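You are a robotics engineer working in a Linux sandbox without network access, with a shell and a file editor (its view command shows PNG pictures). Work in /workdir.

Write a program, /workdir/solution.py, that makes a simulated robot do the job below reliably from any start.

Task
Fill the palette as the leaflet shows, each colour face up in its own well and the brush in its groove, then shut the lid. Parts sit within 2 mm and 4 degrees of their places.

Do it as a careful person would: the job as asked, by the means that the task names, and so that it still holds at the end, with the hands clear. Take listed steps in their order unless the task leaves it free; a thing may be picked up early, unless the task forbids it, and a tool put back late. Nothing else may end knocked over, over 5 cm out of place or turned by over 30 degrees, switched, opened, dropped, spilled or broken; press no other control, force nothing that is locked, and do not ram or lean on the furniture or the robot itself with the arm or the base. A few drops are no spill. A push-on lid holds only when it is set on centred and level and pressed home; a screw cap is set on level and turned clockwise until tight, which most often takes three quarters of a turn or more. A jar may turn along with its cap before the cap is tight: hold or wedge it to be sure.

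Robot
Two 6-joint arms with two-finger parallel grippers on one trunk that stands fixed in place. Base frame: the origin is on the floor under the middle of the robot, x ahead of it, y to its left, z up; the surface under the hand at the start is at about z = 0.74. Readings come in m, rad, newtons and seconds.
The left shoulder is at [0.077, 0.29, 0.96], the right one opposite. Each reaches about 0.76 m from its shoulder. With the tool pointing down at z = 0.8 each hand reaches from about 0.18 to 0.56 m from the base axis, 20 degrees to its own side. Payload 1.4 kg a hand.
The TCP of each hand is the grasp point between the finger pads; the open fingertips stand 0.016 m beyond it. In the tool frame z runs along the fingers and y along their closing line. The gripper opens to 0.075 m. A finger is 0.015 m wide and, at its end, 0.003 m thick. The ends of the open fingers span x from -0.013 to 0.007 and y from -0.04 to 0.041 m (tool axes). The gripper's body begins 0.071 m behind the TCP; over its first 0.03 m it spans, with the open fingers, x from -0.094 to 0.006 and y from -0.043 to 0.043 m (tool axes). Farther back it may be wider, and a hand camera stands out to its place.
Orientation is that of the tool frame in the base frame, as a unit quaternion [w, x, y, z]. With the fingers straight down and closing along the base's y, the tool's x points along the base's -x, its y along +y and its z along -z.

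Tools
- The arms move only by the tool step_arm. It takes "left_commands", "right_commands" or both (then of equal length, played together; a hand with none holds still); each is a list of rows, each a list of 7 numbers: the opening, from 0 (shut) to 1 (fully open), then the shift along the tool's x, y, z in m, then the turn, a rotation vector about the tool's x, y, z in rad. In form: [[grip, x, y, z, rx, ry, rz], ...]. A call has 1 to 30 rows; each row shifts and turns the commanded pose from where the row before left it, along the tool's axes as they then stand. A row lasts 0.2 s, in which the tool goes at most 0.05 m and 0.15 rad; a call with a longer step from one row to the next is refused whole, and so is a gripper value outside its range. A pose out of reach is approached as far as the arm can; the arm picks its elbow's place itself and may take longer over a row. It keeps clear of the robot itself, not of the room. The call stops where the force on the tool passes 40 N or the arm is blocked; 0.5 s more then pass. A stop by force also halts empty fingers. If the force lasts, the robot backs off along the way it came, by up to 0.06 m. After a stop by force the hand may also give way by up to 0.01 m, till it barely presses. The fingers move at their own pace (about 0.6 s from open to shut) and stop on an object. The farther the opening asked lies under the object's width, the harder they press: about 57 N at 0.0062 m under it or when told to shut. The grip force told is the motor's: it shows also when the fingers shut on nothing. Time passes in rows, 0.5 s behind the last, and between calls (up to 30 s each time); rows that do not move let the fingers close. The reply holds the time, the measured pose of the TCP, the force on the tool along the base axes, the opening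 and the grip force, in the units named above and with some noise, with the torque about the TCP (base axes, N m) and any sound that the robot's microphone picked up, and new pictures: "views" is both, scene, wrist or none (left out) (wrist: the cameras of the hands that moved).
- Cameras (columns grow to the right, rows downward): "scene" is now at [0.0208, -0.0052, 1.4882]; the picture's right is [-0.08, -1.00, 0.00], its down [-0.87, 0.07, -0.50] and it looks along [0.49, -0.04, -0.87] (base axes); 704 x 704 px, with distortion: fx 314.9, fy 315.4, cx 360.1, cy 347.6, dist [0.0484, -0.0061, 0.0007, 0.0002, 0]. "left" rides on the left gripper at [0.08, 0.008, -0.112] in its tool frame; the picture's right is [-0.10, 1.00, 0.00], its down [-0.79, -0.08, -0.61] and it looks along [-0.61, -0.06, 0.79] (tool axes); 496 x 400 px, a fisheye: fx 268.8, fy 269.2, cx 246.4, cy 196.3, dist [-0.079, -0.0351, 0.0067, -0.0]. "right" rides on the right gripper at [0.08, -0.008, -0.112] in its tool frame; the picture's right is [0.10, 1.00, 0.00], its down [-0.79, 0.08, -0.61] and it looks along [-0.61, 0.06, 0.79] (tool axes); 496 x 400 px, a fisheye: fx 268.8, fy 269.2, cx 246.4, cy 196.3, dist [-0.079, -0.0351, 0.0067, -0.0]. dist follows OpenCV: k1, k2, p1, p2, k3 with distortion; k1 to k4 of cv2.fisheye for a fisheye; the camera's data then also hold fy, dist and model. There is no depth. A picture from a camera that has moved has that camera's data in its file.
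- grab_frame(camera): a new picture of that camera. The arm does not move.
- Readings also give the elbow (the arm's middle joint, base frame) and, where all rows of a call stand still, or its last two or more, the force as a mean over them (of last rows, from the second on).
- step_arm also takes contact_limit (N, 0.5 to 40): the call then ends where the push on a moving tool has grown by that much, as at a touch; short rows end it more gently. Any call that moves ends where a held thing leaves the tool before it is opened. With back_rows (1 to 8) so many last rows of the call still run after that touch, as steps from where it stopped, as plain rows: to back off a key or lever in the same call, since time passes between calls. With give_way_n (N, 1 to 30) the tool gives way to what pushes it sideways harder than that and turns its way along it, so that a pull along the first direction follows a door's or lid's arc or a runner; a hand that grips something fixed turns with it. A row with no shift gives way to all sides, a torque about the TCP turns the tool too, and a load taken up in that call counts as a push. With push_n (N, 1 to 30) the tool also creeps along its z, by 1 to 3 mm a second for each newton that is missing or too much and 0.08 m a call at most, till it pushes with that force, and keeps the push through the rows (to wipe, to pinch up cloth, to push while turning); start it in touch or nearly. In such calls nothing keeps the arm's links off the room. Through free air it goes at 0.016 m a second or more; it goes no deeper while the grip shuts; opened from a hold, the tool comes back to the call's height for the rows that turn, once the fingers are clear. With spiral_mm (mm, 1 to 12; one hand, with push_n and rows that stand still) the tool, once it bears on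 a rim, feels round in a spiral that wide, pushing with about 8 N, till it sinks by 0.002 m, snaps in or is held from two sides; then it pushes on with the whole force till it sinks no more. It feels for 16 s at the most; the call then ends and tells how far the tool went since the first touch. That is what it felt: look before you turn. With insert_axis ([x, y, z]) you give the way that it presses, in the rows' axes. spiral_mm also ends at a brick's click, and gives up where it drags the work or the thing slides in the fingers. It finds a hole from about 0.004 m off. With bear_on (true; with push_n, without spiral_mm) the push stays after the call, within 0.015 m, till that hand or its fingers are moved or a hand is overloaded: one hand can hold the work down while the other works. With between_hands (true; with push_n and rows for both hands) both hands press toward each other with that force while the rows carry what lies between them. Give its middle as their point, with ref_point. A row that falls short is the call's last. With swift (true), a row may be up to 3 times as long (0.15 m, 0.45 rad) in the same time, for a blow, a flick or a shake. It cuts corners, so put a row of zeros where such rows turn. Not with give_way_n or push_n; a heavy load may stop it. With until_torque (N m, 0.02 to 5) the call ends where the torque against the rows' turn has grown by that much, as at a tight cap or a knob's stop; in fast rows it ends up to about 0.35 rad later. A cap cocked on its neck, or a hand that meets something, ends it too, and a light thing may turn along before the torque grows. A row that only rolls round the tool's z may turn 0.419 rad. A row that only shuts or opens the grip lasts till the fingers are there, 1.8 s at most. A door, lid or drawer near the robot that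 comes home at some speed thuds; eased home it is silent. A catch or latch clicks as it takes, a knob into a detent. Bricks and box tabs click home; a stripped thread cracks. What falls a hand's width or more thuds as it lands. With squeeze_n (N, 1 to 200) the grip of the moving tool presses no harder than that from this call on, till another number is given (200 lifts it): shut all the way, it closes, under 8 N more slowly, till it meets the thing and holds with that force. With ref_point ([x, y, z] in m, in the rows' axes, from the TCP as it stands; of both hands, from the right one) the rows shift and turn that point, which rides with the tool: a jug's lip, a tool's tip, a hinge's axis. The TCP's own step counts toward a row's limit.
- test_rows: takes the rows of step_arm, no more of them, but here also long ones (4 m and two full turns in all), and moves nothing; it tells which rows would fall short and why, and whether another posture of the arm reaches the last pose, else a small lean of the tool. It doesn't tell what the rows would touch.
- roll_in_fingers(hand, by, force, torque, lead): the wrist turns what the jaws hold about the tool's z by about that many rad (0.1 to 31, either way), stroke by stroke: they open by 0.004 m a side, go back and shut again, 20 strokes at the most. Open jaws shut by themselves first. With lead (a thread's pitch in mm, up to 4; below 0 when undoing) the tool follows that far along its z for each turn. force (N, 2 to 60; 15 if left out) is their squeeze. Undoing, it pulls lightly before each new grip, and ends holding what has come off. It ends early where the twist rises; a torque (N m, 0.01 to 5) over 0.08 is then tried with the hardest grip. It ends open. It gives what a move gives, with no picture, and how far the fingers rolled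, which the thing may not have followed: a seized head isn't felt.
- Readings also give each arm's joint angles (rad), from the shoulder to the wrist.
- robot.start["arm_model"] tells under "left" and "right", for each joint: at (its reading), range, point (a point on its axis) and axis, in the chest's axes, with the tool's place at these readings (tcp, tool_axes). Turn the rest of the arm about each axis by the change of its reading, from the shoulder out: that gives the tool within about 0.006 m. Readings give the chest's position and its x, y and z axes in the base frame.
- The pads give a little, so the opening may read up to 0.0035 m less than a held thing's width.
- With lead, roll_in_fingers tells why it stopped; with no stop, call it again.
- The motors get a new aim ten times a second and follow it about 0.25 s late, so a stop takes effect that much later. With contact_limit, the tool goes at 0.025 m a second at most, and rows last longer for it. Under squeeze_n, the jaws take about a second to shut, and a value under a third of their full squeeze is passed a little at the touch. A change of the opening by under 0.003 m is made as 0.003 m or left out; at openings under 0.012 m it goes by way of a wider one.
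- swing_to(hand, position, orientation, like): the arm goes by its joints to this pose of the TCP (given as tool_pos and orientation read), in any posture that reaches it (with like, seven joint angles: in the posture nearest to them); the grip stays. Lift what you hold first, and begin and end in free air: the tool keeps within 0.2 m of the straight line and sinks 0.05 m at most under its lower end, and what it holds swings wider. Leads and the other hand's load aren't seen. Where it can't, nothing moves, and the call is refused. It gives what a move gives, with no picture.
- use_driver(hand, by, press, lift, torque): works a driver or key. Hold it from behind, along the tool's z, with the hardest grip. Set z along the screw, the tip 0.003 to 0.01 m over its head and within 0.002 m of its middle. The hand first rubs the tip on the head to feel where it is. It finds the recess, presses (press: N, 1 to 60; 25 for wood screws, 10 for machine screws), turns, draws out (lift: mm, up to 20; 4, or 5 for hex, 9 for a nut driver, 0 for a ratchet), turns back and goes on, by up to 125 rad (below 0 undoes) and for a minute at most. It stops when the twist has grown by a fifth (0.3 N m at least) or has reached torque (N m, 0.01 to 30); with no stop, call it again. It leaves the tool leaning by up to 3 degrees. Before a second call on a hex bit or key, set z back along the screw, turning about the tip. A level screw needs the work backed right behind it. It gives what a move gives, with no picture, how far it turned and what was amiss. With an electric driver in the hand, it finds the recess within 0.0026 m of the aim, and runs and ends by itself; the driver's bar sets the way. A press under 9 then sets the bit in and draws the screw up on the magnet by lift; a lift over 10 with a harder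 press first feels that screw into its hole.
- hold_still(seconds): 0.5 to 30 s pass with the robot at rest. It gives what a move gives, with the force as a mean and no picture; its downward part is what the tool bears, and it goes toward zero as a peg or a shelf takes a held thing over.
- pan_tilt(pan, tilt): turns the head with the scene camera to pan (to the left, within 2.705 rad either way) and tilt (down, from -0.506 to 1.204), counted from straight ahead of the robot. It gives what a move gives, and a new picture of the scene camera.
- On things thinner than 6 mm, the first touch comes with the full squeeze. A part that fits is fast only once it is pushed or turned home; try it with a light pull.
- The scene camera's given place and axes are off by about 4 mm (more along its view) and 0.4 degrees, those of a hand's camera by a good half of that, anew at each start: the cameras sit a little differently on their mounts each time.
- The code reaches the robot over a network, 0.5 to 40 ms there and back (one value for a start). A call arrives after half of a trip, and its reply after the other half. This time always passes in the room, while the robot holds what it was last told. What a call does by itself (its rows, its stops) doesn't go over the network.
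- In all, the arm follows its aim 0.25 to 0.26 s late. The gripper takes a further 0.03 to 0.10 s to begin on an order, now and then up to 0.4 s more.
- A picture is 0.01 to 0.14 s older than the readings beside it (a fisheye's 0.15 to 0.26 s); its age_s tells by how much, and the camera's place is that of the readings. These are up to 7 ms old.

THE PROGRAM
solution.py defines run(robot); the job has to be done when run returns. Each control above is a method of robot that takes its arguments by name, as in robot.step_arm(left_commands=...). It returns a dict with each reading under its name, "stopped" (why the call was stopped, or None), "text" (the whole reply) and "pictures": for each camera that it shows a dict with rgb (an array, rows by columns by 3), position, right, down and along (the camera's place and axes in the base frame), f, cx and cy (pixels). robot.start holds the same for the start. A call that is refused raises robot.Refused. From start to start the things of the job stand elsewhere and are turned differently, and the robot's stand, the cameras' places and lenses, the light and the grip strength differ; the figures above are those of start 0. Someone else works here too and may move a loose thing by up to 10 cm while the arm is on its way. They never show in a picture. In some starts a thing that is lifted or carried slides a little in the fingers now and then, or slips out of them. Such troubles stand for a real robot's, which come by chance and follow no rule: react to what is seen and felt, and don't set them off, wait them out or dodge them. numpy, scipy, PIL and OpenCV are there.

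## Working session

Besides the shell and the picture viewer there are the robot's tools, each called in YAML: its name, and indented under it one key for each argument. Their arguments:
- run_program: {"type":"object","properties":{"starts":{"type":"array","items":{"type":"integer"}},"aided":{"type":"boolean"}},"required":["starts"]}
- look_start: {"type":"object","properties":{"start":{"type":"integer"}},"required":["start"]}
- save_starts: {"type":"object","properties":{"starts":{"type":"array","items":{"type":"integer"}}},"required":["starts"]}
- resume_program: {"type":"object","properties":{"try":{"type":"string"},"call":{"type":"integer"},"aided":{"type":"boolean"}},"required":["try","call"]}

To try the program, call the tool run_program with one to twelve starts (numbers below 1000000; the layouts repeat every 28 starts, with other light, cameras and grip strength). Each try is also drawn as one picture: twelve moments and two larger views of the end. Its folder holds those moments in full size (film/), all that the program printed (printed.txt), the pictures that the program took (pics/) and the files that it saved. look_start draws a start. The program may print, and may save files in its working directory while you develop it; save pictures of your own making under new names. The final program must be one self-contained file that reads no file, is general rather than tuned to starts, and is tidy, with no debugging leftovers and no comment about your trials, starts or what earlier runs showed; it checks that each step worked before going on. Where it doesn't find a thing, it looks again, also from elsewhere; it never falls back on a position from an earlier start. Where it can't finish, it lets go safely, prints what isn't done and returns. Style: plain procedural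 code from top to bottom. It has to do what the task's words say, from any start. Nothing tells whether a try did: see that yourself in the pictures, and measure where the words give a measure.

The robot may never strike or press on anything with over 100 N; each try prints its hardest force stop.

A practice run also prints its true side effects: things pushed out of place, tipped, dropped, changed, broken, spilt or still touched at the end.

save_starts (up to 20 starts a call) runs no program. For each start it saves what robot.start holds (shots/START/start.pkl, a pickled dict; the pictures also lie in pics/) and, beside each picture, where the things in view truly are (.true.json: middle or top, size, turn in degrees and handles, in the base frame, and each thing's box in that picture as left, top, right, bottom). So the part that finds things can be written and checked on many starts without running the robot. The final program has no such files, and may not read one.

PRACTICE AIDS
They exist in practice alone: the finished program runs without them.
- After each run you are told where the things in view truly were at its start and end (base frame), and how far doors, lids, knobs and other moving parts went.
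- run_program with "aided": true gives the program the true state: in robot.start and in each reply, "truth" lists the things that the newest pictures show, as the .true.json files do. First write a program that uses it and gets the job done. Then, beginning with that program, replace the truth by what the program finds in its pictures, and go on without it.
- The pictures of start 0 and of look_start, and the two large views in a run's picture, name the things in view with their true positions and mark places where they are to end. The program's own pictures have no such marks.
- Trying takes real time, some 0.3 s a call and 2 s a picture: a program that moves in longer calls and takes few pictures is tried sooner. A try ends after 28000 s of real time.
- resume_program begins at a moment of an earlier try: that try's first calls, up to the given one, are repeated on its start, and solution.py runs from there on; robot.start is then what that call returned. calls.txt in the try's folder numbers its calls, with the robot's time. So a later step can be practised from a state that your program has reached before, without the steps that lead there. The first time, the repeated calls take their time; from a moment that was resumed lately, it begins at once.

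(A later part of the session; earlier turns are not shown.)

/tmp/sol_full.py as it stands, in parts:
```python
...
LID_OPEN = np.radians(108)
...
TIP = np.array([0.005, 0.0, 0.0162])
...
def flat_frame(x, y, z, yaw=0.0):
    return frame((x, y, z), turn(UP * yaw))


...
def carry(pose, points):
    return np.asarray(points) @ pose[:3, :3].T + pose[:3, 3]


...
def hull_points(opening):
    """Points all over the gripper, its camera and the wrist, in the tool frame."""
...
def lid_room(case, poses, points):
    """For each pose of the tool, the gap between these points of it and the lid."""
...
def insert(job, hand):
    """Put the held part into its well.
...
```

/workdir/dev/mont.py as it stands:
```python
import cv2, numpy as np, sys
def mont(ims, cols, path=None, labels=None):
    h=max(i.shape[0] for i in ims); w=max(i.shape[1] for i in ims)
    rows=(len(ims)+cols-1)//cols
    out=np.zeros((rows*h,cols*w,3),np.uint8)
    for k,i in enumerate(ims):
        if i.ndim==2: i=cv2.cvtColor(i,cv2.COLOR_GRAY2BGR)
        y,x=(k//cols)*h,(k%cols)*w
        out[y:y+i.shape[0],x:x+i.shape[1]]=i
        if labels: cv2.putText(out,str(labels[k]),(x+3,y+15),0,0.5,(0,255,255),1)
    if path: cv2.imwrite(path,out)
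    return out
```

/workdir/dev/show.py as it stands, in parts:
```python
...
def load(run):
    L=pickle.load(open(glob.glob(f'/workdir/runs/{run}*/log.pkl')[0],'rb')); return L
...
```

View /workdir/view/a.png

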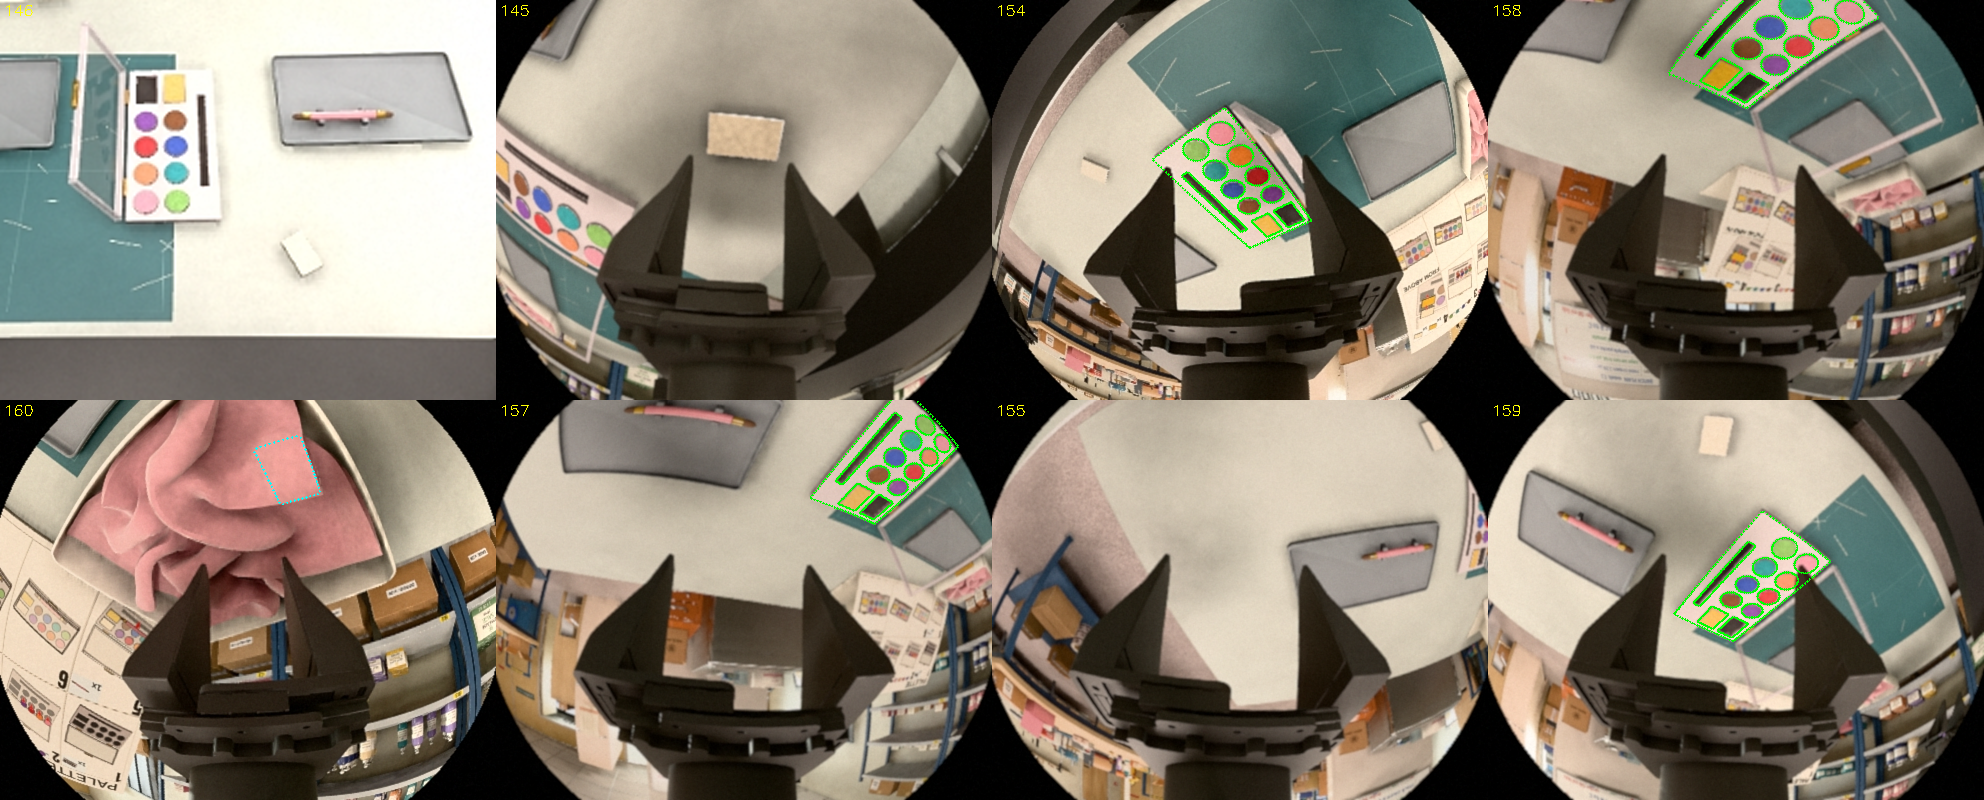

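```bash
cd /workdir && awk -F'[# ]' '$2>=62 && $2<=112' runs/027_start180/dev.txt | grep -v "swept\|pushed" | cut -c1-170; awk -F'[# ]' '$2>=60 && $2<=67' runs/027_start158/dev.txt | cut -c1-170
```

```text
#62 head pink 0.79 [0.432 0.276]
#62 == pink left turn 0.0 lean 5  [4.  0.  3.1]
#63 spot pink 0.64
#63 skew [36.66 -33.58 1.44 | 0.6 -0.9 0.0] aim [ 0.43  0.28  0.79  0.   -0.09  0.  ]
#64 FIT pink 2 [0.17 0.39 1.  ]
#65 touch [0.11 -0.27 -0.91 | -0.3 -0.1 -0.0] F 1.5 cmd [ 0.5 -1.2 -5.3]
#66 round [ 0.   1.4 -0.1] [5, 2]
#67 shut 0.0305 [0.22 0.00 -0.26 | 0.0 -0.2 0.0] range -0.5
#68 case skew [0.68 -10.56 4.75 | -0.5 -2.1 -4.5] 1.00 aim [ 0.45  0.05  0.79 -1.98 -0.09  0.  ] cost 3.9
#70 laid [-1.  0. -0.] [0. 0. 0.] [3.22 -0.56 1.48 | 0.1 -0.3 0.3] tip 4.8 range -0.3 share 0.98 room 11 [5, 6, 2]
#71 released TRUTH [ 2. -3.  2.] tilt 13
#73 seated? pink 1.00 [0.16 -1.12 -0.49 | 0.7 0.3 -0.0] pinned [ 0.17 -0.92] TRUTH [ 0. -1. -1.] tilt 0
#74 case at [ 0.487 -0.018] -27.0
#74 head brown 0.43 [0.498 0.136]
#74 == brown left turn 0.0 lean 40 stop [14.6 10.4  0.6]
#75 spot brown 0.92
#75 skew [2.21 -3.73 -2.97 | 2.2 0.9 -0.0] aim [ 0.5   0.16  0.79 -1.92  0.7   0.  ]
#76 STOPPED HIGH 0.007893643493672713
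#76 hardest 6.7
#77 head brown 0.52 [0.5   0.134]
#77 == brown left turn 0.0 lean 40 stop [16.8 12.7  0.6]
#78 spot brown 0.92
#78 skew [0.65 -6.25 -2.52 | 2.2 0.7 -0.0] aim [ 0.5   0.15  0.79 -1.92  0.7   0.  ]
#79 STOPPED HIGH 0.0085637513316699
#80 head brown 0.50 [0.5   0.134]
#80 == brown left turn 0.0 lean 40 stop [18.2 14.   0.6]
#81 spot brown 0.92
#81 skew [1.48 -6.43 -3.20 | 2.1 0.6 -0.0] aim [ 0.5   0.15  0.79 -1.92  0.7   0.  ]
#82 STOPPED HIGH 0.007580856386287815
#83 head brown 0.47 [0.498 0.136]
#83 == brown left turn 0.0 lean 40 stop [18.9 14.7  0.6]
#84 spot brown 0.92
#84 skew [3.05 -3.91 -3.50 | 2.1 0.4 -0.0] aim [ 0.5   0.16  0.79 -1.92  0.7   0.  ]
#85 STOPPED HIGH 0.007210761889537675
#86 head brown 0.39 [0.498 0.134]
#87 spot case 0.58
#87 search left 0.10 [0.499 0.56 ]
#88 spot case 0.58
#88 search left 0.03 [0.604 0.379]
#89 search left 0.98 [0.505 0.132]
#90 search left 0.40 [0.462 0.015]
#91 search left 0.97 [0.502 0.125]
#92 search right 0.16 [ 0.435 -0.322]
#93 search right 0.15 [ 0.437 -0.318]
#94 search right 0.15 [0.577 0.009]
#95 search right 0.90 [0.501 0.144]
#96 search right 0.32 [0.463 0.048]
#96 == brown left turn 0.0 lean 40 stop [21.7 17.5  0.6]
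#97 spot brown 0.93
#97 skew [1.17 -11.99 -3.49 | 2.0 0.4 -0.0] aim [ 0.51  0.15  0.79 -1.92  0.7   0.  ]
#99 touch [-17.32 1.41 5.44 | 0.4 -0.0 0.0] F 2.2 cmd [-2.1 -2.3 -6.5]
#100 round [1.4 0.9 0.7] [4, 4]
#101 BAD GRIP 0.0
#102 head brown 0.47 [0.499 0.132]
#102 == brown left turn 0.0 lean 5 stop [23.7 16.5  0.6]
#103 spot brown 0.13
#104 head brown 0.48 [0.499 0.132]
#104 == brown left turn 0.0 lean 5 stop [23.8 18.   0.6]
#105 spot brown 0.25
#106 head brown 0.48 [0.499 0.132]
#106 == brown left turn 0.0 lean 45 stop [23.7 19.1  0.6]
#107 spot brown 0.93
#107 skew [-1.23 -3.26 -2.08 | 2.2 0.4 0.0] aim [ 0.52  0.15  0.79 -1.57  0.79  0.  ]
#108 STOPPED HIGH 0.007870945100826464
#109 head brown 0.42 [0.497 0.132]
#109 == brown left turn 0.0 lean 5 stop [24.2 18.3  0.6]
#110 spot brown 0.52
#110 FIT brown 0 [0.53 0.58 0.53]
#111 head brown 0.42 [0.499 0.13 ]
#112 spot case 0.54
#112 search left 0.14 [0.496 0.562]
#60 seated? pink 1.00 [0.71 4.00 -1.84 | 0.3 -0.3 0.0] pinned [0.43 1.2 ] TRUTH [ 1. -0. -1.] tilt 0
#61 head brown 0.85 [0.502 0.11 ]
#61 == brown left turn 0.0 lean 20  [1.6 0.  0. ]
#62 spot brown 0.96
#62 skew [3.44 54.83 -0.88 | -0.6 0.4 -0.0] aim [0.5  0.11 0.79 0.7  0.35 0.  ]
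#63 FIT brown 2 [0.   0.34 1.  ]
#64 touch [-7.71 0.52 5.82 | -0.7 -0.1 -0.0] F 4.9 cmd [-1.1  3.7 -7.6]
#65 round [ 0.8 -0.2 -0.6] [5, 4]
#66 BAD GRIP 0.0
#67 head brown 0.86 [0.47  0.166]
#67 == brown left turn 0.0 lean 20  [1.6 0.  0. ]
```

```bash
cd /workdir && python dev/show.py 027_start180 "[73,74,75,76,99,100,101,102]" 1
```

```text
(no output)
```

View /workdir/view/a.png

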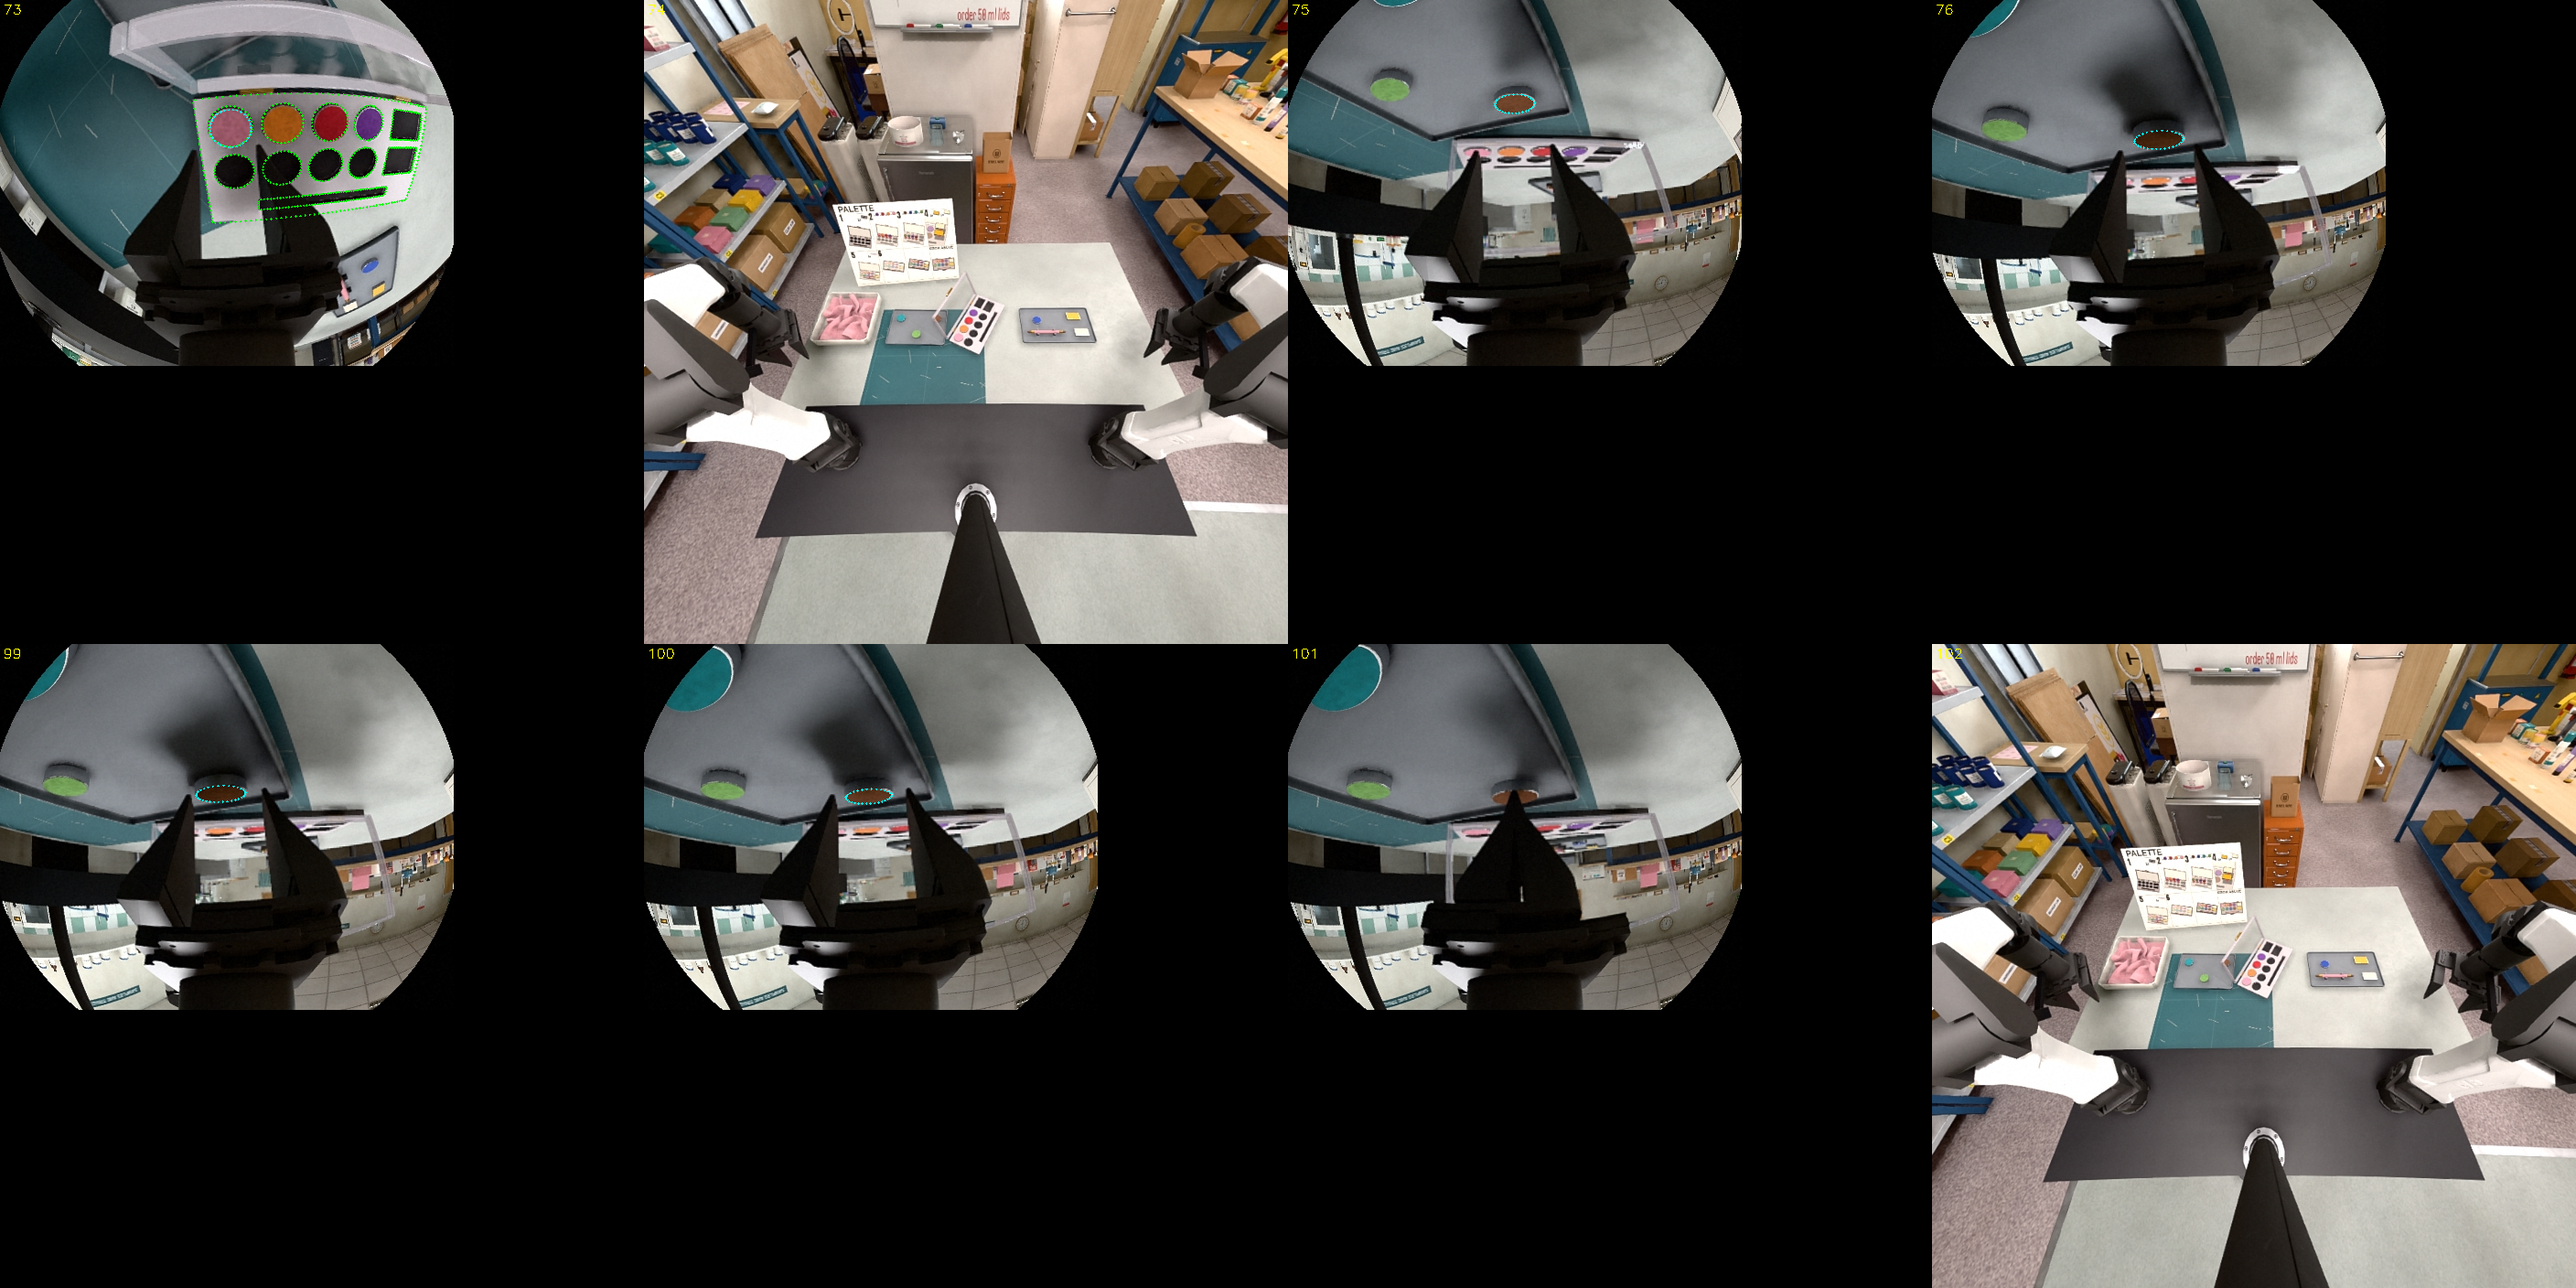

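```bash
cd /workdir && python - <<'E'
import sys; sys.path.insert(0,'dev')
from show import *
L=load('027_start180'); n=0; first=True
for e in L:
    if e['kind']=='view': n=e['n']
    if e['kind']=='call' and e['truth'] and (74<=n<=79 or 96<=n<=101 or 106<=n<=131):
        t=e['truth']; t=t['things'] if isinstance(t,dict) else t
        c=[x for x in t if x['name']=='palette case']; l=[x for x in t if x['name']=='palette lid']
        if first: print(t[0],c,l); first=False
        if c:
            C=SimpleNamespace(pose=flat_frame(*c[0]['centre'][:2],.751,np.radians(c[0]['yaw'])),lid=LID_OPEN)
            print(n,e['hand'],carry(e['read'],TIP).round(3),e['F'].round(),np.round(c[0]['centre'],3),c[0]['yaw'],c[0].get('tilt'),l[0].get('angle',l[0].get('turned_to')) if l else '', 'room %.0f'%(1000*lid_room(C,e['read'][None],hull_points(e['op']))[0]))
E
awk -F'[# ]' '$2>=121 && $2<=140' runs/027_start180/dev.txt | grep -v "swept\|pushed\|search" | cut -c1-170
```

```text
{'name': 'palette case', 'centre': [0.479, -0.015, 0.745], 'size': [0.232, 0.12, 0.011], 'yaw': -27.0, 'tilt': 0, 'foot_top_z': [0.74, 0.751]} [{'name': 'palette case', 'centre': [0.479, -0.015, 0.745], 'size': [0.232, 0.12, 0.011], 'yaw': -27.0, 'tilt': 0, 'foot_top_z': [0.74, 0.751]}] [{'name': 'palette lid', 'centre': [0.521, 0.067, 0.81], 'handles': [[0.53, 0.086, 0.867]], 'moves': 'turns', 'axis': [-0.89, 0.45, 0.0], 'pivot': [0.508, 0.041, 0.751], 'now': 110.0, 'shut_open': [0.0, 108.0]}]
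74 left [0.483 0.177 0.803] [-7.  0.  0.] [ 0.479 -0.015  0.745] -27.0 0 None room 40
74 left [0.5   0.159 0.794] [-1.  0. -1.] [ 0.479 -0.015  0.745] -27.0 0 None room 38
75 left [0.494 0.141 0.767] [ 1.  1. -0.] [ 0.479 -0.015  0.745] -27.0 0 None room 17
75 left [0.495 0.138 0.766] [-0. -0.  0.] [ 0.479 -0.015  0.745] -27.0 0 None room 15
75 left [0.495 0.137 0.763] [-4.  1.  0.] [ 0.479 -0.015  0.745] -27.0 0 None room 15
75 left [0.494 0.136 0.76 ] [-2. -0.  1.] [ 0.479 -0.015  0.745] -27.0 0 None room 15
75 left [0.494 0.135 0.758] [-0.  0.  1.] [ 0.479 -0.015  0.745] -27.0 0 None room 15
75 left [0.492 0.135 0.755] [-4.  0.  1.] [ 0.479 -0.015  0.745] -27.0 0 None room 13
75 left [0.493 0.135 0.755] [-3. -0.  0.] [ 0.479 -0.015  0.745] -27.0 0 None room 13
76 left [0.494 0.134 0.752] [-1.  2.  4.] [ 0.479 -0.015  0.745] -27.0 0 None room 10
76 left [0.493 0.134 0.751] [-0.  1.  5.] [ 0.479 -0.015  0.745] -27.0 0 None room 10
76 left [0.491 0.132 0.759] [ 0.  1. -0.] [ 0.479 -0.015  0.745] -27.0 0 None room 12
76 left [0.502 0.151 0.785] [-2. -0. -1.] [ 0.479 -0.015  0.745] -27.0 0 None room 32
76 left [0.281 0.415 0.912] [-1. -0. -2.] [ 0.479 -0.015  0.745] -27.0 0  room 285
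76 left [0.251 0.45  0.929] [1. 0. 0.] [ 0.479 -0.015  0.745] -27.0 0  room 341
77 left [0.472 0.191 0.809] [-5.  0. -1.] [ 0.479 -0.015  0.745] -27.0 0 None room 44
77 left [0.501 0.156 0.793] [-0. -0. -1.] [ 0.479 -0.015  0.745] -27.0 0 None room 37
78 left [0.494 0.142 0.764] [ 4.  0. -0.] [ 0.479 -0.015  0.745] -27.0 0 None room 19
78 left [0.494 0.139 0.761] [-1. -0.  0.] [ 0.479 -0.015  0.745] -27.0 0 None room 17
78 left [0.494 0.138 0.761] [-5.  0.  1.] [ 0.479 -0.015  0.745] -27.0 0 None room 16
78 left [0.496 0.136 0.761] [-0. -0.  0.] [ 0.479 -0.015  0.745] -27.0 0 None room 16
78 left [0.497 0.135 0.759] [1. 0. 1.] [ 0.479 -0.015  0.745] -27.0 0 None room 16
78 left [0.494 0.136 0.755] [1. 0. 0.] [ 0.479 -0.015  0.745] -27.0 0 None room 13
78 left [0.493 0.136 0.755] [-0.  0.  0.] [ 0.479 -0.015  0.745] -27.0 0 None room 13
79 left [0.494 0.134 0.752] [-4.  2.  4.] [ 0.479 -0.015  0.745] -27.0 0 None room 10
79 left [0.494 0.133 0.752] [-7.  4.  7.] [ 0.479 -0.015  0.745] -27.0 0 None room 10
79 left [0.492 0.132 0.761] [ 0.  0. -3.] [ 0.479 -0.015  0.745] -27.0 0 None room 12
79 left [0.502 0.15  0.787] [-4. -0. -0.] [ 0.479 -0.015  0.745] -27.0 0 None room 33
79 left [0.25  0.449 0.93 ] [-4. -2. -2.] [ 0.479 -0.015  0.745] -27.0 0  room 340
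96 right [ 0.25  -0.451  0.928] [-0.  2. -0.] [ 0.479 -0.015  0.745] -27.0 0  room 545
96 left [0.476 0.189 0.809] [-4. -0. -2.] [ 0.479 -0.015  0.745] -27.0 0 None room 43
96 left [0.506 0.154 0.793] [-3.  0.  0.] [ 0.479 -0.015  0.745] -27.0 0 None room 38
97 left [0.494 0.142 0.76 ] [ 3.  0. -2.] [ 0.479 -0.015  0.745] -27.0 0 None room 20
97 left [0.494 0.139 0.758] [-4.  1.  2.] [ 0.479 -0.015  0.745] -27.0 0 None room 18
97 left [0.495 0.136 0.757] [ 3. -0. -1.] [ 0.479 -0.015  0.745] -27.0 0 None room 16
97 left [0.493 0.136 0.755] [ 2.  0. -1.] [ 0.479 -0.015  0.745] -27.0 0 None room 15
97 left [0.493 0.136 0.755] [ 2.  0. -1.] [ 0.479 -0.015  0.745] -27.0 0 None room 15
98 left [0.497 0.133 0.749] [3. 0. 3.] [ 0.479 -0.015  0.745] -27.0 0 None room 8
98 left [0.497 0.133 0.749] [8. 1. 2.] [ 0.479 -0.015  0.745] -27.0 0 None room 8
98 left [0.497 0.133 0.749] [1. 1. 2.] [ 0.479 -0.015  0.745] -27.0 0 None room 8
99 left [0.499 0.132 0.754] [-2. -0.  1.] [ 0.479 -0.015  0.745] -27.0 0 None room 13
99 left [0.496 0.142 0.749] [-8. -1.  2.] [ 0.479 -0.015  0.745] -27.0 0 None room 12
99 left [0.501 0.145 0.753] [-2. -1. -1.] [ 0.479 -0.015  0.745] -27.0 0 None room 18
99 left [0.502 0.147 0.754] [-4.  0. -0.] [ 0.479 -0.015  0.745] -27.0 0 None room 20
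99 left [0.5   0.149 0.751] [1. 1. 0.] [ 0.479 -0.015  0.745] -27.0 0 None room 20
99 left [0.5   0.149 0.751] [ 0. -0.  0.] [ 0.479 -0.015  0.745] -27.0 0 None room 20
100 left [0.499 0.15  0.752] [-1.  0. -0.] [ 0.479 -0.015  0.745] -27.0 0 None room 21
101 left [0.499 0.15  0.752] [-0. -1.  0.] [ 0.479 -0.015  0.745] -27.0 0 None room 21
101 left [0.499 0.149 0.765] [-4. -0. -0.] [ 0.479 -0.015  0.745] -27.0 0 None room 27
101 left [0.511 0.147 0.792] [-3.  1. -1.] [ 0.479 -0.015  0.745] -27.0 0 None room 34
101 left [0.251 0.449 0.93 ] [-2. -2. -1.] [ 0.479 -0.015  0.745] -27.0 0  room 340
106 left [0.521 0.154 0.793] [-2.  1.  0.] [ 0.479 -0.015  0.745] -27.0 0 None room 39
107 left [0.5   0.138 0.763] [ 6. -0. -2.] [ 0.479 -0.015  0.745] -27.0 0 None room 13
107 left [0.496 0.136 0.76 ] [ 4. -0. -1.] [ 0.479 -0.015  0.745] -27.0 0 None room 11
107 left [0.497 0.134 0.759] [ 7.  1. -2.] [ 0.479 -0.015  0.745] -27.0 0 None room 9
107 left [0.497 0.134 0.758] [0. 1. 0.] [ 0.479 -0.015  0.745] -27.0 0 None room 9
107 left [0.497 0.134 0.758] [ 1. -0.  0.] [ 0.479 -0.015  0.745] -27.0 0 None room 10
108 left [0.502 0.131 0.754] [6. 1. 2.] [ 0.479 -0.015  0.745] -27.0 0 None room 9
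108 left [0.502 0.13  0.753] [-1.  1.  4.] [ 0.479 -0.015  0.745] -27.0 0 None room 9
108 left [0.502 0.13  0.753] [-2.  2.  4.] [ 0.479 -0.015  0.745] -27.0 0 None room 9
108 left [0.501 0.13  0.765] [-1.  0. -2.] [ 0.479 -0.015  0.745] -27.0 0 None room 7
108 left [0.524 0.149 0.794] [-7. -0.  0.] [ 0.479 -0.015  0.745] -27.0 0 None room 35
108 left [0.25 0.45 0.93] [-2. -2. -2.] [ 0.479 -0.015  0.745] -27.0 0  room 341
109 left [0.508 0.133 0.792] [-2.  0.  1.] [ 0.479 -0.015  0.745] -27.0 0 None room 37
110 left [0.25  0.448 0.928] [-3. -2. -4.] [ 0.479 -0.015  0.745] -27.0 0  room 339
111 left [0.328 0.421 0.916] [-1. -0. -0.] [ 0.479 -0.015  0.745] -27.0 0  room 267
112 left [0.448 0.381 0.915] [-1.  0.  1.] [ 0.479 -0.015  0.745] -27.0 0  room 212
113 left [0.47  0.159 0.915] [-4.  2. -1.] [ 0.479 -0.015  0.745] -27.0 0 None room 47
114 left [0.441 0.02  0.915] [ 0. -0.  2.] [ 0.479 -0.015  0.745] -27.0 0 None room 66
115 left [0.303 0.099 0.913] [-1.  1. -0.] [ 0.479 -0.015  0.745] -27.0 0 None room 101
116 left [0.25  0.452 0.93 ] [2. 1. 1.] [ 0.479 -0.015  0.745] -27.0 0  room 328
116 right [ 0.329 -0.42   0.915] [-1.  1.  0.] [ 0.479 -0.015  0.745] -27.0 0  room 473
117 right [ 0.45  -0.382  0.916] [ 1. -0.  0.] [ 0.479 -0.015  0.745] -27.0 0  room 400
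118 right [ 0.469 -0.159  0.916] [-2. -0. -0.] [ 0.479 -0.015  0.745] -27.0 0 None room 208
119 right [ 0.441 -0.02   0.917] [-2. -2. -1.] [ 0.479 -0.015  0.745] -27.0 0 None room 112
120 right [ 0.304 -0.099  0.914] [2. 1. 0.] [ 0.479 -0.015  0.745] -27.0 0 None room 207
121 right [ 0.249 -0.451  0.929] [-4.  2. -2.] [ 0.479 -0.015  0.745] -27.0 0  room 546
121 left [0.515 0.152 0.791] [-4. -0.  1.] [ 0.479 -0.015  0.745] -27.0 0 None room 39
122 left [0.498 0.139 0.764] [ 5.  1. -0.] [ 0.479 -0.015  0.745] -27.0 0 None room 17
122 left [0.494 0.136 0.76 ] [-6.  2.  0.] [ 0.479 -0.015  0.745] -27.0 0 None room 15
122 left [0.495 0.135 0.76 ] [2. 1. 0.] [ 0.479 -0.015  0.745] -27.0 0 None room 14
122 left [0.495 0.133 0.758] [ 2.  0. -1.] [ 0.479 -0.015  0.745] -27.0 0 None room 14
122 left [0.492 0.134 0.754] [ 1.  0. -1.] [ 0.479 -0.015  0.745] -27.0 0 None room 13
122 left [0.492 0.134 0.754] [3. 0. 0.] [ 0.479 -0.015  0.745] -27.0 0 None room 12
123 left [0.497 0.132 0.75 ] [-2.  1.  2.] [ 0.479 -0.015  0.745] -27.0 0 None room 7
123 left [0.497 0.132 0.75 ] [-1.  0.  2.] [ 0.479 -0.015  0.745] -27.0 0 None room 7
123 left [0.497 0.132 0.75 ] [-1.  0.  2.] [ 0.479 -0.015  0.745] -27.0 0 None room 7
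124 left [0.5   0.133 0.754] [-8.  0.  1.] [ 0.479 -0.015  0.745] -27.0 0 None room 12
124 left [0.499 0.14  0.752] [-7. -1.  1.] [ 0.479 -0.015  0.745] -27.0 0 None room 15
124 left [0.5   0.143 0.752] [-8.  0.  2.] [ 0.479 -0.015  0.745] -27.0 0 None room 17
124 left [0.501 0.146 0.753] [-7. -1.  1.] [ 0.479 -0.015  0.745] -27.0 0 None room 20
124 left [0.501 0.147 0.753] [-1. -0. -0.] [ 0.479 -0.015  0.745] -27.0 0 None room 21
124 left [0.502 0.147 0.753] [ 4. -1. -1.] [ 0.479 -0.015  0.745] -27.0 0 None room 21
124 left [0.5   0.149 0.751] [ 2. -0. -1.] [ 0.479 -0.015  0.745] -27.0 0 None room 21
124 left [0.5   0.148 0.751] [ 0.  0. -0.] [ 0.479 -0.015  0.745] -27.0 0 None room 21
124 left [0.499 0.148 0.752] [-2.  1.  0.] [ 0.479 -0.015  0.745] -27.0 0 None room 21
124 left [0.501 0.148 0.753] [-2. -0. -0.] [ 0.479 -0.015  0.745] -27.0 0 None room 22
124 left [0.501 0.148 0.753] [-2.  0.  1.] [ 0.479 -0.015  0.745] -27.0 0 None room 22
125 left [0.5   0.148 0.753] [ 1.  0. -0.] [ 0.479 -0.015  0.745] -27.0 0 None room 21
125 left [0.499 0.149 0.751] [ 1. -0.  0.] [ 0.479 -0.015  0.745] -27.0 0 None room 21
125 left [0.499 0.149 0.751] [ 0. -0.  1.] [ 0.479 -0.015  0.745] -27.0 0 None room 21
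126 left [0.499 0.149 0.75 ] [ 1. -0. -0.] [ 0.479 -0.015  0.745] -27.0 0 None room 19
127 left [0.499 0.149 0.75 ] [-1.  0.  0.] [ 0.479 -0.015  0.745] -27.0 0 None room 19
127 left [0.499 0.148 0.761] [-0. -1. -1.] [ 0.479 -0.015  0.745] -27.0 0 None room 26
127 left [0.497 0.157 0.782] [ 1.  1. -0.] [ 0.479 -0.015  0.745] -27.0 0 None room 35
127 left [0.281 0.415 0.914] [4. 0. 1.] [ 0.479 -0.015  0.745] -27.0 0  room 285
127 left [0.25  0.449 0.93 ] [-2. -2. -3.] [ 0.479 -0.015  0.745] -27.0 0  room 340
128 left [0.498 0.141 0.795] [-2.  0. -0.] [ 0.479 -0.015  0.745] -27.0 0 None room 40
129 left [0.494 0.133 0.768] [ 8. -1. -1.] [ 0.479 -0.015  0.745] -27.0 0 None room 16
129 left [0.491 0.133 0.764] [0. 0. 0.] [ 0.479 -0.015  0.745] -27.0 0 None room 14
129 left [0.491 0.13  0.762] [-2.  0.  0.] [ 0.479 -0.015  0.745] -27.0 0 None room 15
129 left [0.492 0.131 0.758] [-1.  1. -0.] [ 0.479 -0.015  0.745] -27.0 0 None room 13
129 left [0.491 0.131 0.759] [-0. -1.  1.] [ 0.479 -0.015  0.745] -27.0 0 None room 13
130 left [0.493 0.13  0.745] [-1.  0.  2.] [ 0.479 -0.015  0.745] -27.0 0 None room 5
130 left [0.493 0.129 0.745] [-0.  1.  3.] [ 0.479 -0.015  0.745] -27.0 0 None room 5
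130 left [0.493 0.13  0.745] [0. 0. 2.] [ 0.479 -0.015  0.745] -27.0 0 None room 5
131 left [0.492 0.129 0.745] [-7.  2.  2.] [ 0.479 -0.015  0.745] -27.0 0 None room 6
131 left [0.494 0.129 0.746] [ 9. -1. -1.] [ 0.479 -0.015  0.745] -27.0 0 None room 4
131 left [0.492 0.129 0.745] [ 3. -1.  0.] [ 0.479 -0.015  0.745] -27.0 0 None room 4
131 left [0.492 0.129 0.745] [ 3. -0. -0.] [ 0.479 -0.015  0.745] -27.0 0 None room 4
131 left [0.491 0.129 0.746] [ 1.  0. -1.] [ 0.479 -0.015  0.745] -27.0 0 None room 4
131 left [0.491 0.129 0.746] [ 4. -0. -1.] [ 0.479 -0.015  0.745] -27.0 0 None room 4
131 left [0.491 0.129 0.747] [ 2. -0. -1.] [ 0.479 -0.015  0.745] -27.0 0 None room 5
131 left [0.491 0.129 0.747] [ 2.  0. -0.] [ 0.479 -0.015  0.745] -27.0 0 None room 5
#121 == brown left turn 0.0 lean 40 stop [25.4 21.2  0.6]
#122 spot brown 0.92
#122 skew [-0.44 -12.70 -2.87 | 2.3 0.7 -0.0] aim [ 0.52  0.15  0.79 -1.92  0.7   0.  ]
#124 touch [-18.91 1.45 5.99 | 0.0 -0.2 -0.0] F 2.4 cmd [-1.4 -2.2 -7.8]
#125 round [0.2 1.6 1.6] [5, 9]
#126 round [ 0.3 -0.1  0.3] [9, 2]
#127 BAD GRIP 0.0
#128 head brown 0.49 [0.497 0.129]
#128 == brown left turn 0.0 lean 5 stop [27.3 17.9  0.6]
#129 spot brown 0.68
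#129 FIT brown 0 [0.61 0.66 0.61]
#129 skew [-1.16 4.81 -1.71 | -0.8 -0.4 0.0] aim [ 0.5   0.14  0.79  1.05 -0.09 -0.  ]
#131 touch [-1.14 0.11 0.57 | -0.8 -1.0 -0.0] F 2.4 cmd [ 0.1 -0.7 -7.4]
#132 round [-0.7  0.  -1.1] [4, 6]
#133 shut 0.0305 [1.13 0.00 0.84 | 0.0 0.1 0.0] range -0.2
#133 spot cost 1.1 0.0 0.6 right
#133 set down at [ 0.28  0.02  0.74  0.   -0.09  0.  ]
#135 head brown 0.90 [0.295 0.03 ]
#135 == brown right turn 0.0 lean 20  [1.2 0.  0.6]
#136 spot brown 0.95
#136 skew [3.71 2.06 0.12 | -0.7 0.9 -0.0] aim [ 0.3   0.03  0.79  1.75  0.35 -0.  ]
#138 touch [1.46 0.10 -1.75 | 0.2 -0.3 -0.0] F 5.7 cmd [-0.7 -1.6 -8.1]
#139 round [-1.   0.3 -0.6] [5, 6]
#140 shut 0.0305 [0.97 0.00 0.22 | 0.0 -0.5 0.0] range -2.5
```

```bash
cd /workdir && python - <<'E'
import glob,re,numpy as np
Z=[]
for f in sorted(glob.glob('runs/02[3-7]*/dev.txt')):
    T=open(f).read().splitlines()
    for i,l in enumerate(T):
        m=re.search(r' touch \[(\S+) (\S+) (\S+) ',l)
        if m:
            nxt=[x for x in T[i+1:i+9] if re.search('shut|BAD|==',x)]
            head=[x for x in T[:i] if ' == ' in x][-1]
            Z.append(float(m[3]))
            if Z[-1]>3 or Z[-1]<-4 or 'BAD' in nxt[0]: print(f[5:-8],l[:40],'|',nxt[0][:60],'|',head[4:45])
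        if 'STOPPED' in l or 'NO TOUCH' in l: print(f[5:-8],l[:30],[x for x in T[:i] if ' == ' in x][-1][4:45])
print(len(Z),np.percentile(Z,[0,1,5,50,95,98,99,100]).round(1))
E
```

```text
023_start11 #58 NO TOUCH == orange left turn 0.0 lean 35  [7.8 2.8
023_start13 #117 touch [-7.79 -0.15 4.10 | -0.0 -0.2 | #119 shut 0.0304 [2.27 0.26 0.91 | -0.4 0.4 0.4] range 8.4 |  == teal right turn 0.0 lean 30  [4.9 0. 
023_start16 #146 touch [1.80 2.21 -4.15 | 0.4 1.3 1. | #149 shut 0.0468 [0.06 0.29 -0.43 | 0.5 -0.3 0.3] range -5.0 |  == cream left turn 1.6 lean 10  [5.8 0.7
023_start16 #155 touch [2.04 0.85 -7.10 | 1.5 -1.0 1 | #157 shut 0.029 [-0.93 -0.46 0.34 | -0.3 -0.4 0.1] range -5. |  == cream left turn 0.0 lean 5  [5.3 0.6 
024_start115 #158 touch [1.88 -0.38 -4.54 | -0.2 0.1  | #160 shut 0.0292 [0.07 0.02 0.72 | -0.4 -0.3 -0.1] range -4. |  == cream right turn 0.0 lean 0 stop [inf
024_start116 #84 touch [-6.41 1.31 5.95 | -0.4 0.5 -0 | #86 shut 0.0304 [0.76 -0.09 -0.21 | 0.2 1.2 0.3] range 6.9 | == brown left turn 0.0 lean 20 stop [12.1
024_start116 #116 touch [-5.61 0.98 3.82 | 0.0 -0.1 - | #118 shut 0.0306 [0.76 0.19 0.17 | -1.4 -1.0 0.1] range 8.3 |  == teal left turn 0.0 lean 30  [3.7 0.  
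024_start116 #131 touch [-4.40 -0.65 3.28 | -0.8 0.4  | #133 shut 0.0304 [0.50 0.20 -1.34 | 1.3 0.7 -0.1] range 5.8 |  == teal right turn 0.0 lean 25  [1.8 0. 
024_start122 #67 touch [-3.56 0.06 3.03 | 0.8 0.3 0.0 | #69 shut 0.0303 [0.49 -0.16 0.08 | -1.1 0.1 0.4] range 4.6 | == brown left turn 0.0 lean 15  [0.8 0.2 
024_start124 #185 touch [0.38 2.16 -1.08 | -0.2 -0.2  | #187 BAD GRIP 0.047 |  == cream right turn 1.6 lean 40  [12.1  
024_start127 #87 touch [-33.18 -0.10 14.46 | 0.1 -0.1 | #90 BAD GRIP 0.0 | == blue right turn 0.0 lean 35  [10.2  8.
024_start127 #181 touch [3.51 2.13 -4.08 | -0.3 -0.5  | #183 shut 0.029 [1.01 0.27 -0.92 | 0.2 -1.3 -0.6] range -4.7 |  == cream right turn 0.0 lean 0  [4.7 0.5
024_start129 #152 touch [-6.70 0.11 5.37 | 0.4 0.5 0. | #154 shut 0.0302 [1.46 0.29 -0.46 | -0.5 0.9 -0.1] range 6.6 |  == teal right turn 0.0 lean 20  [1.3 0. 
024_start133 #77 touch [-9.11 -0.70 7.80 | -0.2 0.7 0 | #79 BAD GRIP 0.0 | == blue right turn 0.0 lean 20  [2.6 1.5 
024_start133 #83 touch [-4.48 -0.68 4.20 | -0.4 0.7 - | #85 BAD GRIP 0.0 | == blue right turn 0.0 lean 20  [3.7 2.3 
024_start138 #23 touch [-1.66 0.45 1.52 | 0.3 0.3 0.0 | #27 BAD GRIP 0.0 | == red left turn 0.0 lean 15 stop [13.   
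024_start138 #84 touch [-3.82 0.75 3.30 | -0.2 0.0 -0 | #86 shut 0.0304 [1.45 0.13 1.49 | 0.5 -1.7 0.5] range 8.4 | == brown left turn 0.0 lean 20 stop [5.1 
024_start138 #91 touch [-1.51 -0.30 3.50 | -1.3 0.2 - | #93 shut 0.0304 [-0.47 -0.26 -0.91 | -0.2 -1.0 -0.1] range 4 | == brown right turn 0.0 lean 5  [0.1 0.  
025_start145 #49 touch [3.18 -0.61 -6.49 | 1.0 -1.2 - | #51 shut 0.0304 [0.47 -0.23 0.14 | 0.1 -1.1 -0.2] range -2.1 | == pink left turn 0.0 lean 0 stop [6.8 0.
025_start146 #84 touch [-4.30 -0.18 4.39 | -0.0 -0.2  | #87 shut 0.0307 [-0.44 0.03 0.24 | -0.2 -0.4 0.1] range 9.1 | == blue right turn 0.0 lean 20  [1.9 0.  
027_start144 #118 touch [-2.93 -0.06 4.08 | -0.1 -0.6 | #120 shut 0.0305 [0.25 0.00 -0.58 | 0.0 -0.7 0.0] range 4.7 |  == teal right turn 0.0 lean 5  [0.6 0.  
027_start158 #64 touch [-7.71 0.52 5.82 | -0.7 -0.1 - | #66 BAD GRIP 0.0 | == brown left turn 0.0 lean 20  [1.6 0.  
027_start163 #66 touch [1.55 0.13 0.91 | -0.3 -0.4 0. | #68 BAD GRIP 0.0024 | == brown left turn 0.0 lean 0 stop [10.8 
027_start163 #91 touch [-3.31 -0.30 4.35 | 0.2 0.3 0. | #93 BAD GRIP 0.0 | == blue right turn 0.0 lean 5  [1.7 1.7 0
027_start170 #87 touch [-1.62 0.08 3.31 | -0.1 0.5 0. | #90 shut 0.0302 [-0.99 0.00 0.61 | 0.0 0.7 0.0] range 2.3 | == brown left turn 0.0 lean 5  [0.2 0.  0
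027_start171 #102 touch [-2.06 0.28 5.21 | 1.5 1.2 -0 | #104 shut 0.0306 [0.10 0.00 1.12 | 0.0 -0.4 0.0] range 3.9 | == teal left turn 0.0 lean 5  [0.2 0.1 0.
027_start180 #76 STOPPED HIGH 0.00789364349 == brown left turn 0.0 lean 40 stop [14.6
027_start180 #79 STOPPED HIGH 0.00856375133 == brown left turn 0.0 lean 40 stop [16.8
027_start180 #82 STOPPED HIGH 0.00758085638 == brown left turn 0.0 lean 40 stop [18.2
027_start180 #85 STOPPED HIGH 0.00721076188 == brown left turn 0.0 lean 40 stop [18.9
027_start180 #99 touch [-17.32 1.41 5.44 | 0.4 -0.0 0 | #101 BAD GRIP 0.0 | == brown left turn 0.0 lean 40 stop [21.7
027_start180 #108 STOPPED HIGH 0.0078709451  == brown left turn 0.0 lean 45 stop [23.
027_start180 #124 touch [-18.91 1.45 5.99 | 0.0 -0.2  | #127 BAD GRIP 0.0 |  == brown left turn 0.0 lean 40 stop [25.
027_start183 #140 touch [-1.15 0.84 3.28 | 0.3 0.0 0. | #142 shut 0.0289 [-0.41 0.00 -0.01 | 0.0 -0.2 0.0] range 2.3 |  == yellow right turn 0.0 lean 5  [0.9 0.
533 [-7.1 -3.9 -1.6  0.6  2.8  4.1  5.4 14.5]
```

```bash
cd /workdir && awk -F'[# ]' '$2>=96 && $2<=116' runs/027_start185/dev.txt | grep -v "swept\|pushed" | cut -c1-170; echo; awk -F'[# ]' '$2>=86 && $2<=96' runs/027_start183/dev.txt | cut -c1-170; python dev/show.py 027_start185 "[104,105]" 1
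```

```text
#96 case skew [-2.51 0.21 1.80 | 2.6 0.7 4.2] 0.99 aim [ 0.47 -0.11  0.79  0.28  0.05 -0.07] cost 0.0
#98 laid [-0.3  0.9 -0. ] [0. 0. 0.] [1.35 -4.45 1.22 | 0.2 -0.2 -0.1] tip 5.3 range 0.4 share 0.99 room 48 [4, 2, 4]
#99 released TRUTH [ 1. -4.  3.] tilt 16
#101 seated? brown 1.00 [-0.81 -0.64 -1.08 | -0.2 0.5 -0.0] pinned [-0.24 -0.37] TRUTH [-0. -2. -1.] tilt 0
#102 head blue 0.46 [ 0.526 -0.266]
#102 == blue right turn 0.0 lean 40 stop [14.6 10.   0.3]
#103 spot blue 0.90
#103 skew [6.96 -7.35 -6.40 | -2.1 2.3 -0.0] aim [ 0.53 -0.28  0.79  1.4   0.7   0.  ]
#105 touch [-1.66 0.27 -0.33 | -0.3 0.7 0.0] F 10.1 cmd [ -7.4  -3.  -27.8]
#105 SETTLE STOP None [-0.018 -0.012  0.001]
#106 head blue 0.88 [ 0.528 -0.262]
#106 == blue right turn 0.0 lean 40 stop [15.  10.5  0.3]
#107 spot blue 0.89
#107 skew [3.10 -6.41 -5.94 | -2.4 2.4 0.0] aim [ 0.52 -0.27  0.79  1.4   0.7   0.  ]
#109 touch [-2.67 0.27 0.79 | -0.0 0.3 -0.0] F 3.0 cmd [-2.1  1.5 -9.4]
#110 round [-0.2  0.8  0.6] [5, 9]
#111 shut 0.0304 [0.85 0.00 0.32 | 0.0 0.6 0.0] range -0.8
#111 spot cost 5.1 4.5 0.2 right
#111 set down at [0.35 0.05 0.74 0.   0.71 0.  ]
#113 head blue 1.04 [0.344 0.05 ]
#113 == blue right turn 0.0 lean 10  [0.4 0.  0.3]
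#114 spot blue 0.97
#114 skew [5.60 3.81 -2.89 | -0.7 -1.9 -0.0] aim [ 0.34  0.05  0.79 -0.7   0.17 -0.  ]
#116 touch [-3.07 0.33 2.40 | 0.1 0.3 -0.0] F 3.9 cmd [ -0.3  -1.3 -12. ]

#86 seated? brown 1.00 [-1.43 -0.71 -0.78 | 0.2 0.2 0.0] pinned [-0.62 -0.5 ] TRUTH [ 1. -0. -1.] tilt 0
#87 head blue 0.56 [ 0.496 -0.316]
#87 == blue right turn 0.0 lean 40 stop [11.9  9.4  0. ]
#88 spot blue 0.96
#88 skew [5.78 5.58 -2.23 | 5.2 -1.3 -0.0] aim [ 0.5  -0.33  0.79  1.57  0.7   0.  ]
#90 touch [-3.45 -2.10 1.19 | -0.1 -0.2 0.0] F 4.0 cmd [ 1.9  1.4 -9.5]
#91 round [-0.6 -0.9  0.3] [5, 10]
#92 shut 0.0302 [1.01 0.00 -1.33 | 0.0 0.2 0.0] range 1.6
#92 spot cost 4.9 4.3 0.0 right
#92 set down at [ 0.36 -0.03  0.74  0.    0.7   0.  ]
#92 NO ROUTE [ 0.496 -0.313  0.782  1.494  0.715  0.117] [ 0.365 -0.028  0.781  0.     0.701  0.   ]
#92 spot cost 4.9 4.3 0.0 right
#92 set down at [ 0.36 -0.03  0.74  0.    0.7   0.  ]
#94 head blue 1.05 [ 0.361 -0.017]
#94 == blue right turn 0.0 lean 5  [0. 0. 0.]
#95 spot blue 0.96
#95 skew [-0.80 -12.92 -5.18 | -2.5 3.9 -0.0] aim [ 0.36 -0.02  0.79  0.17  0.09  0.  ]
```

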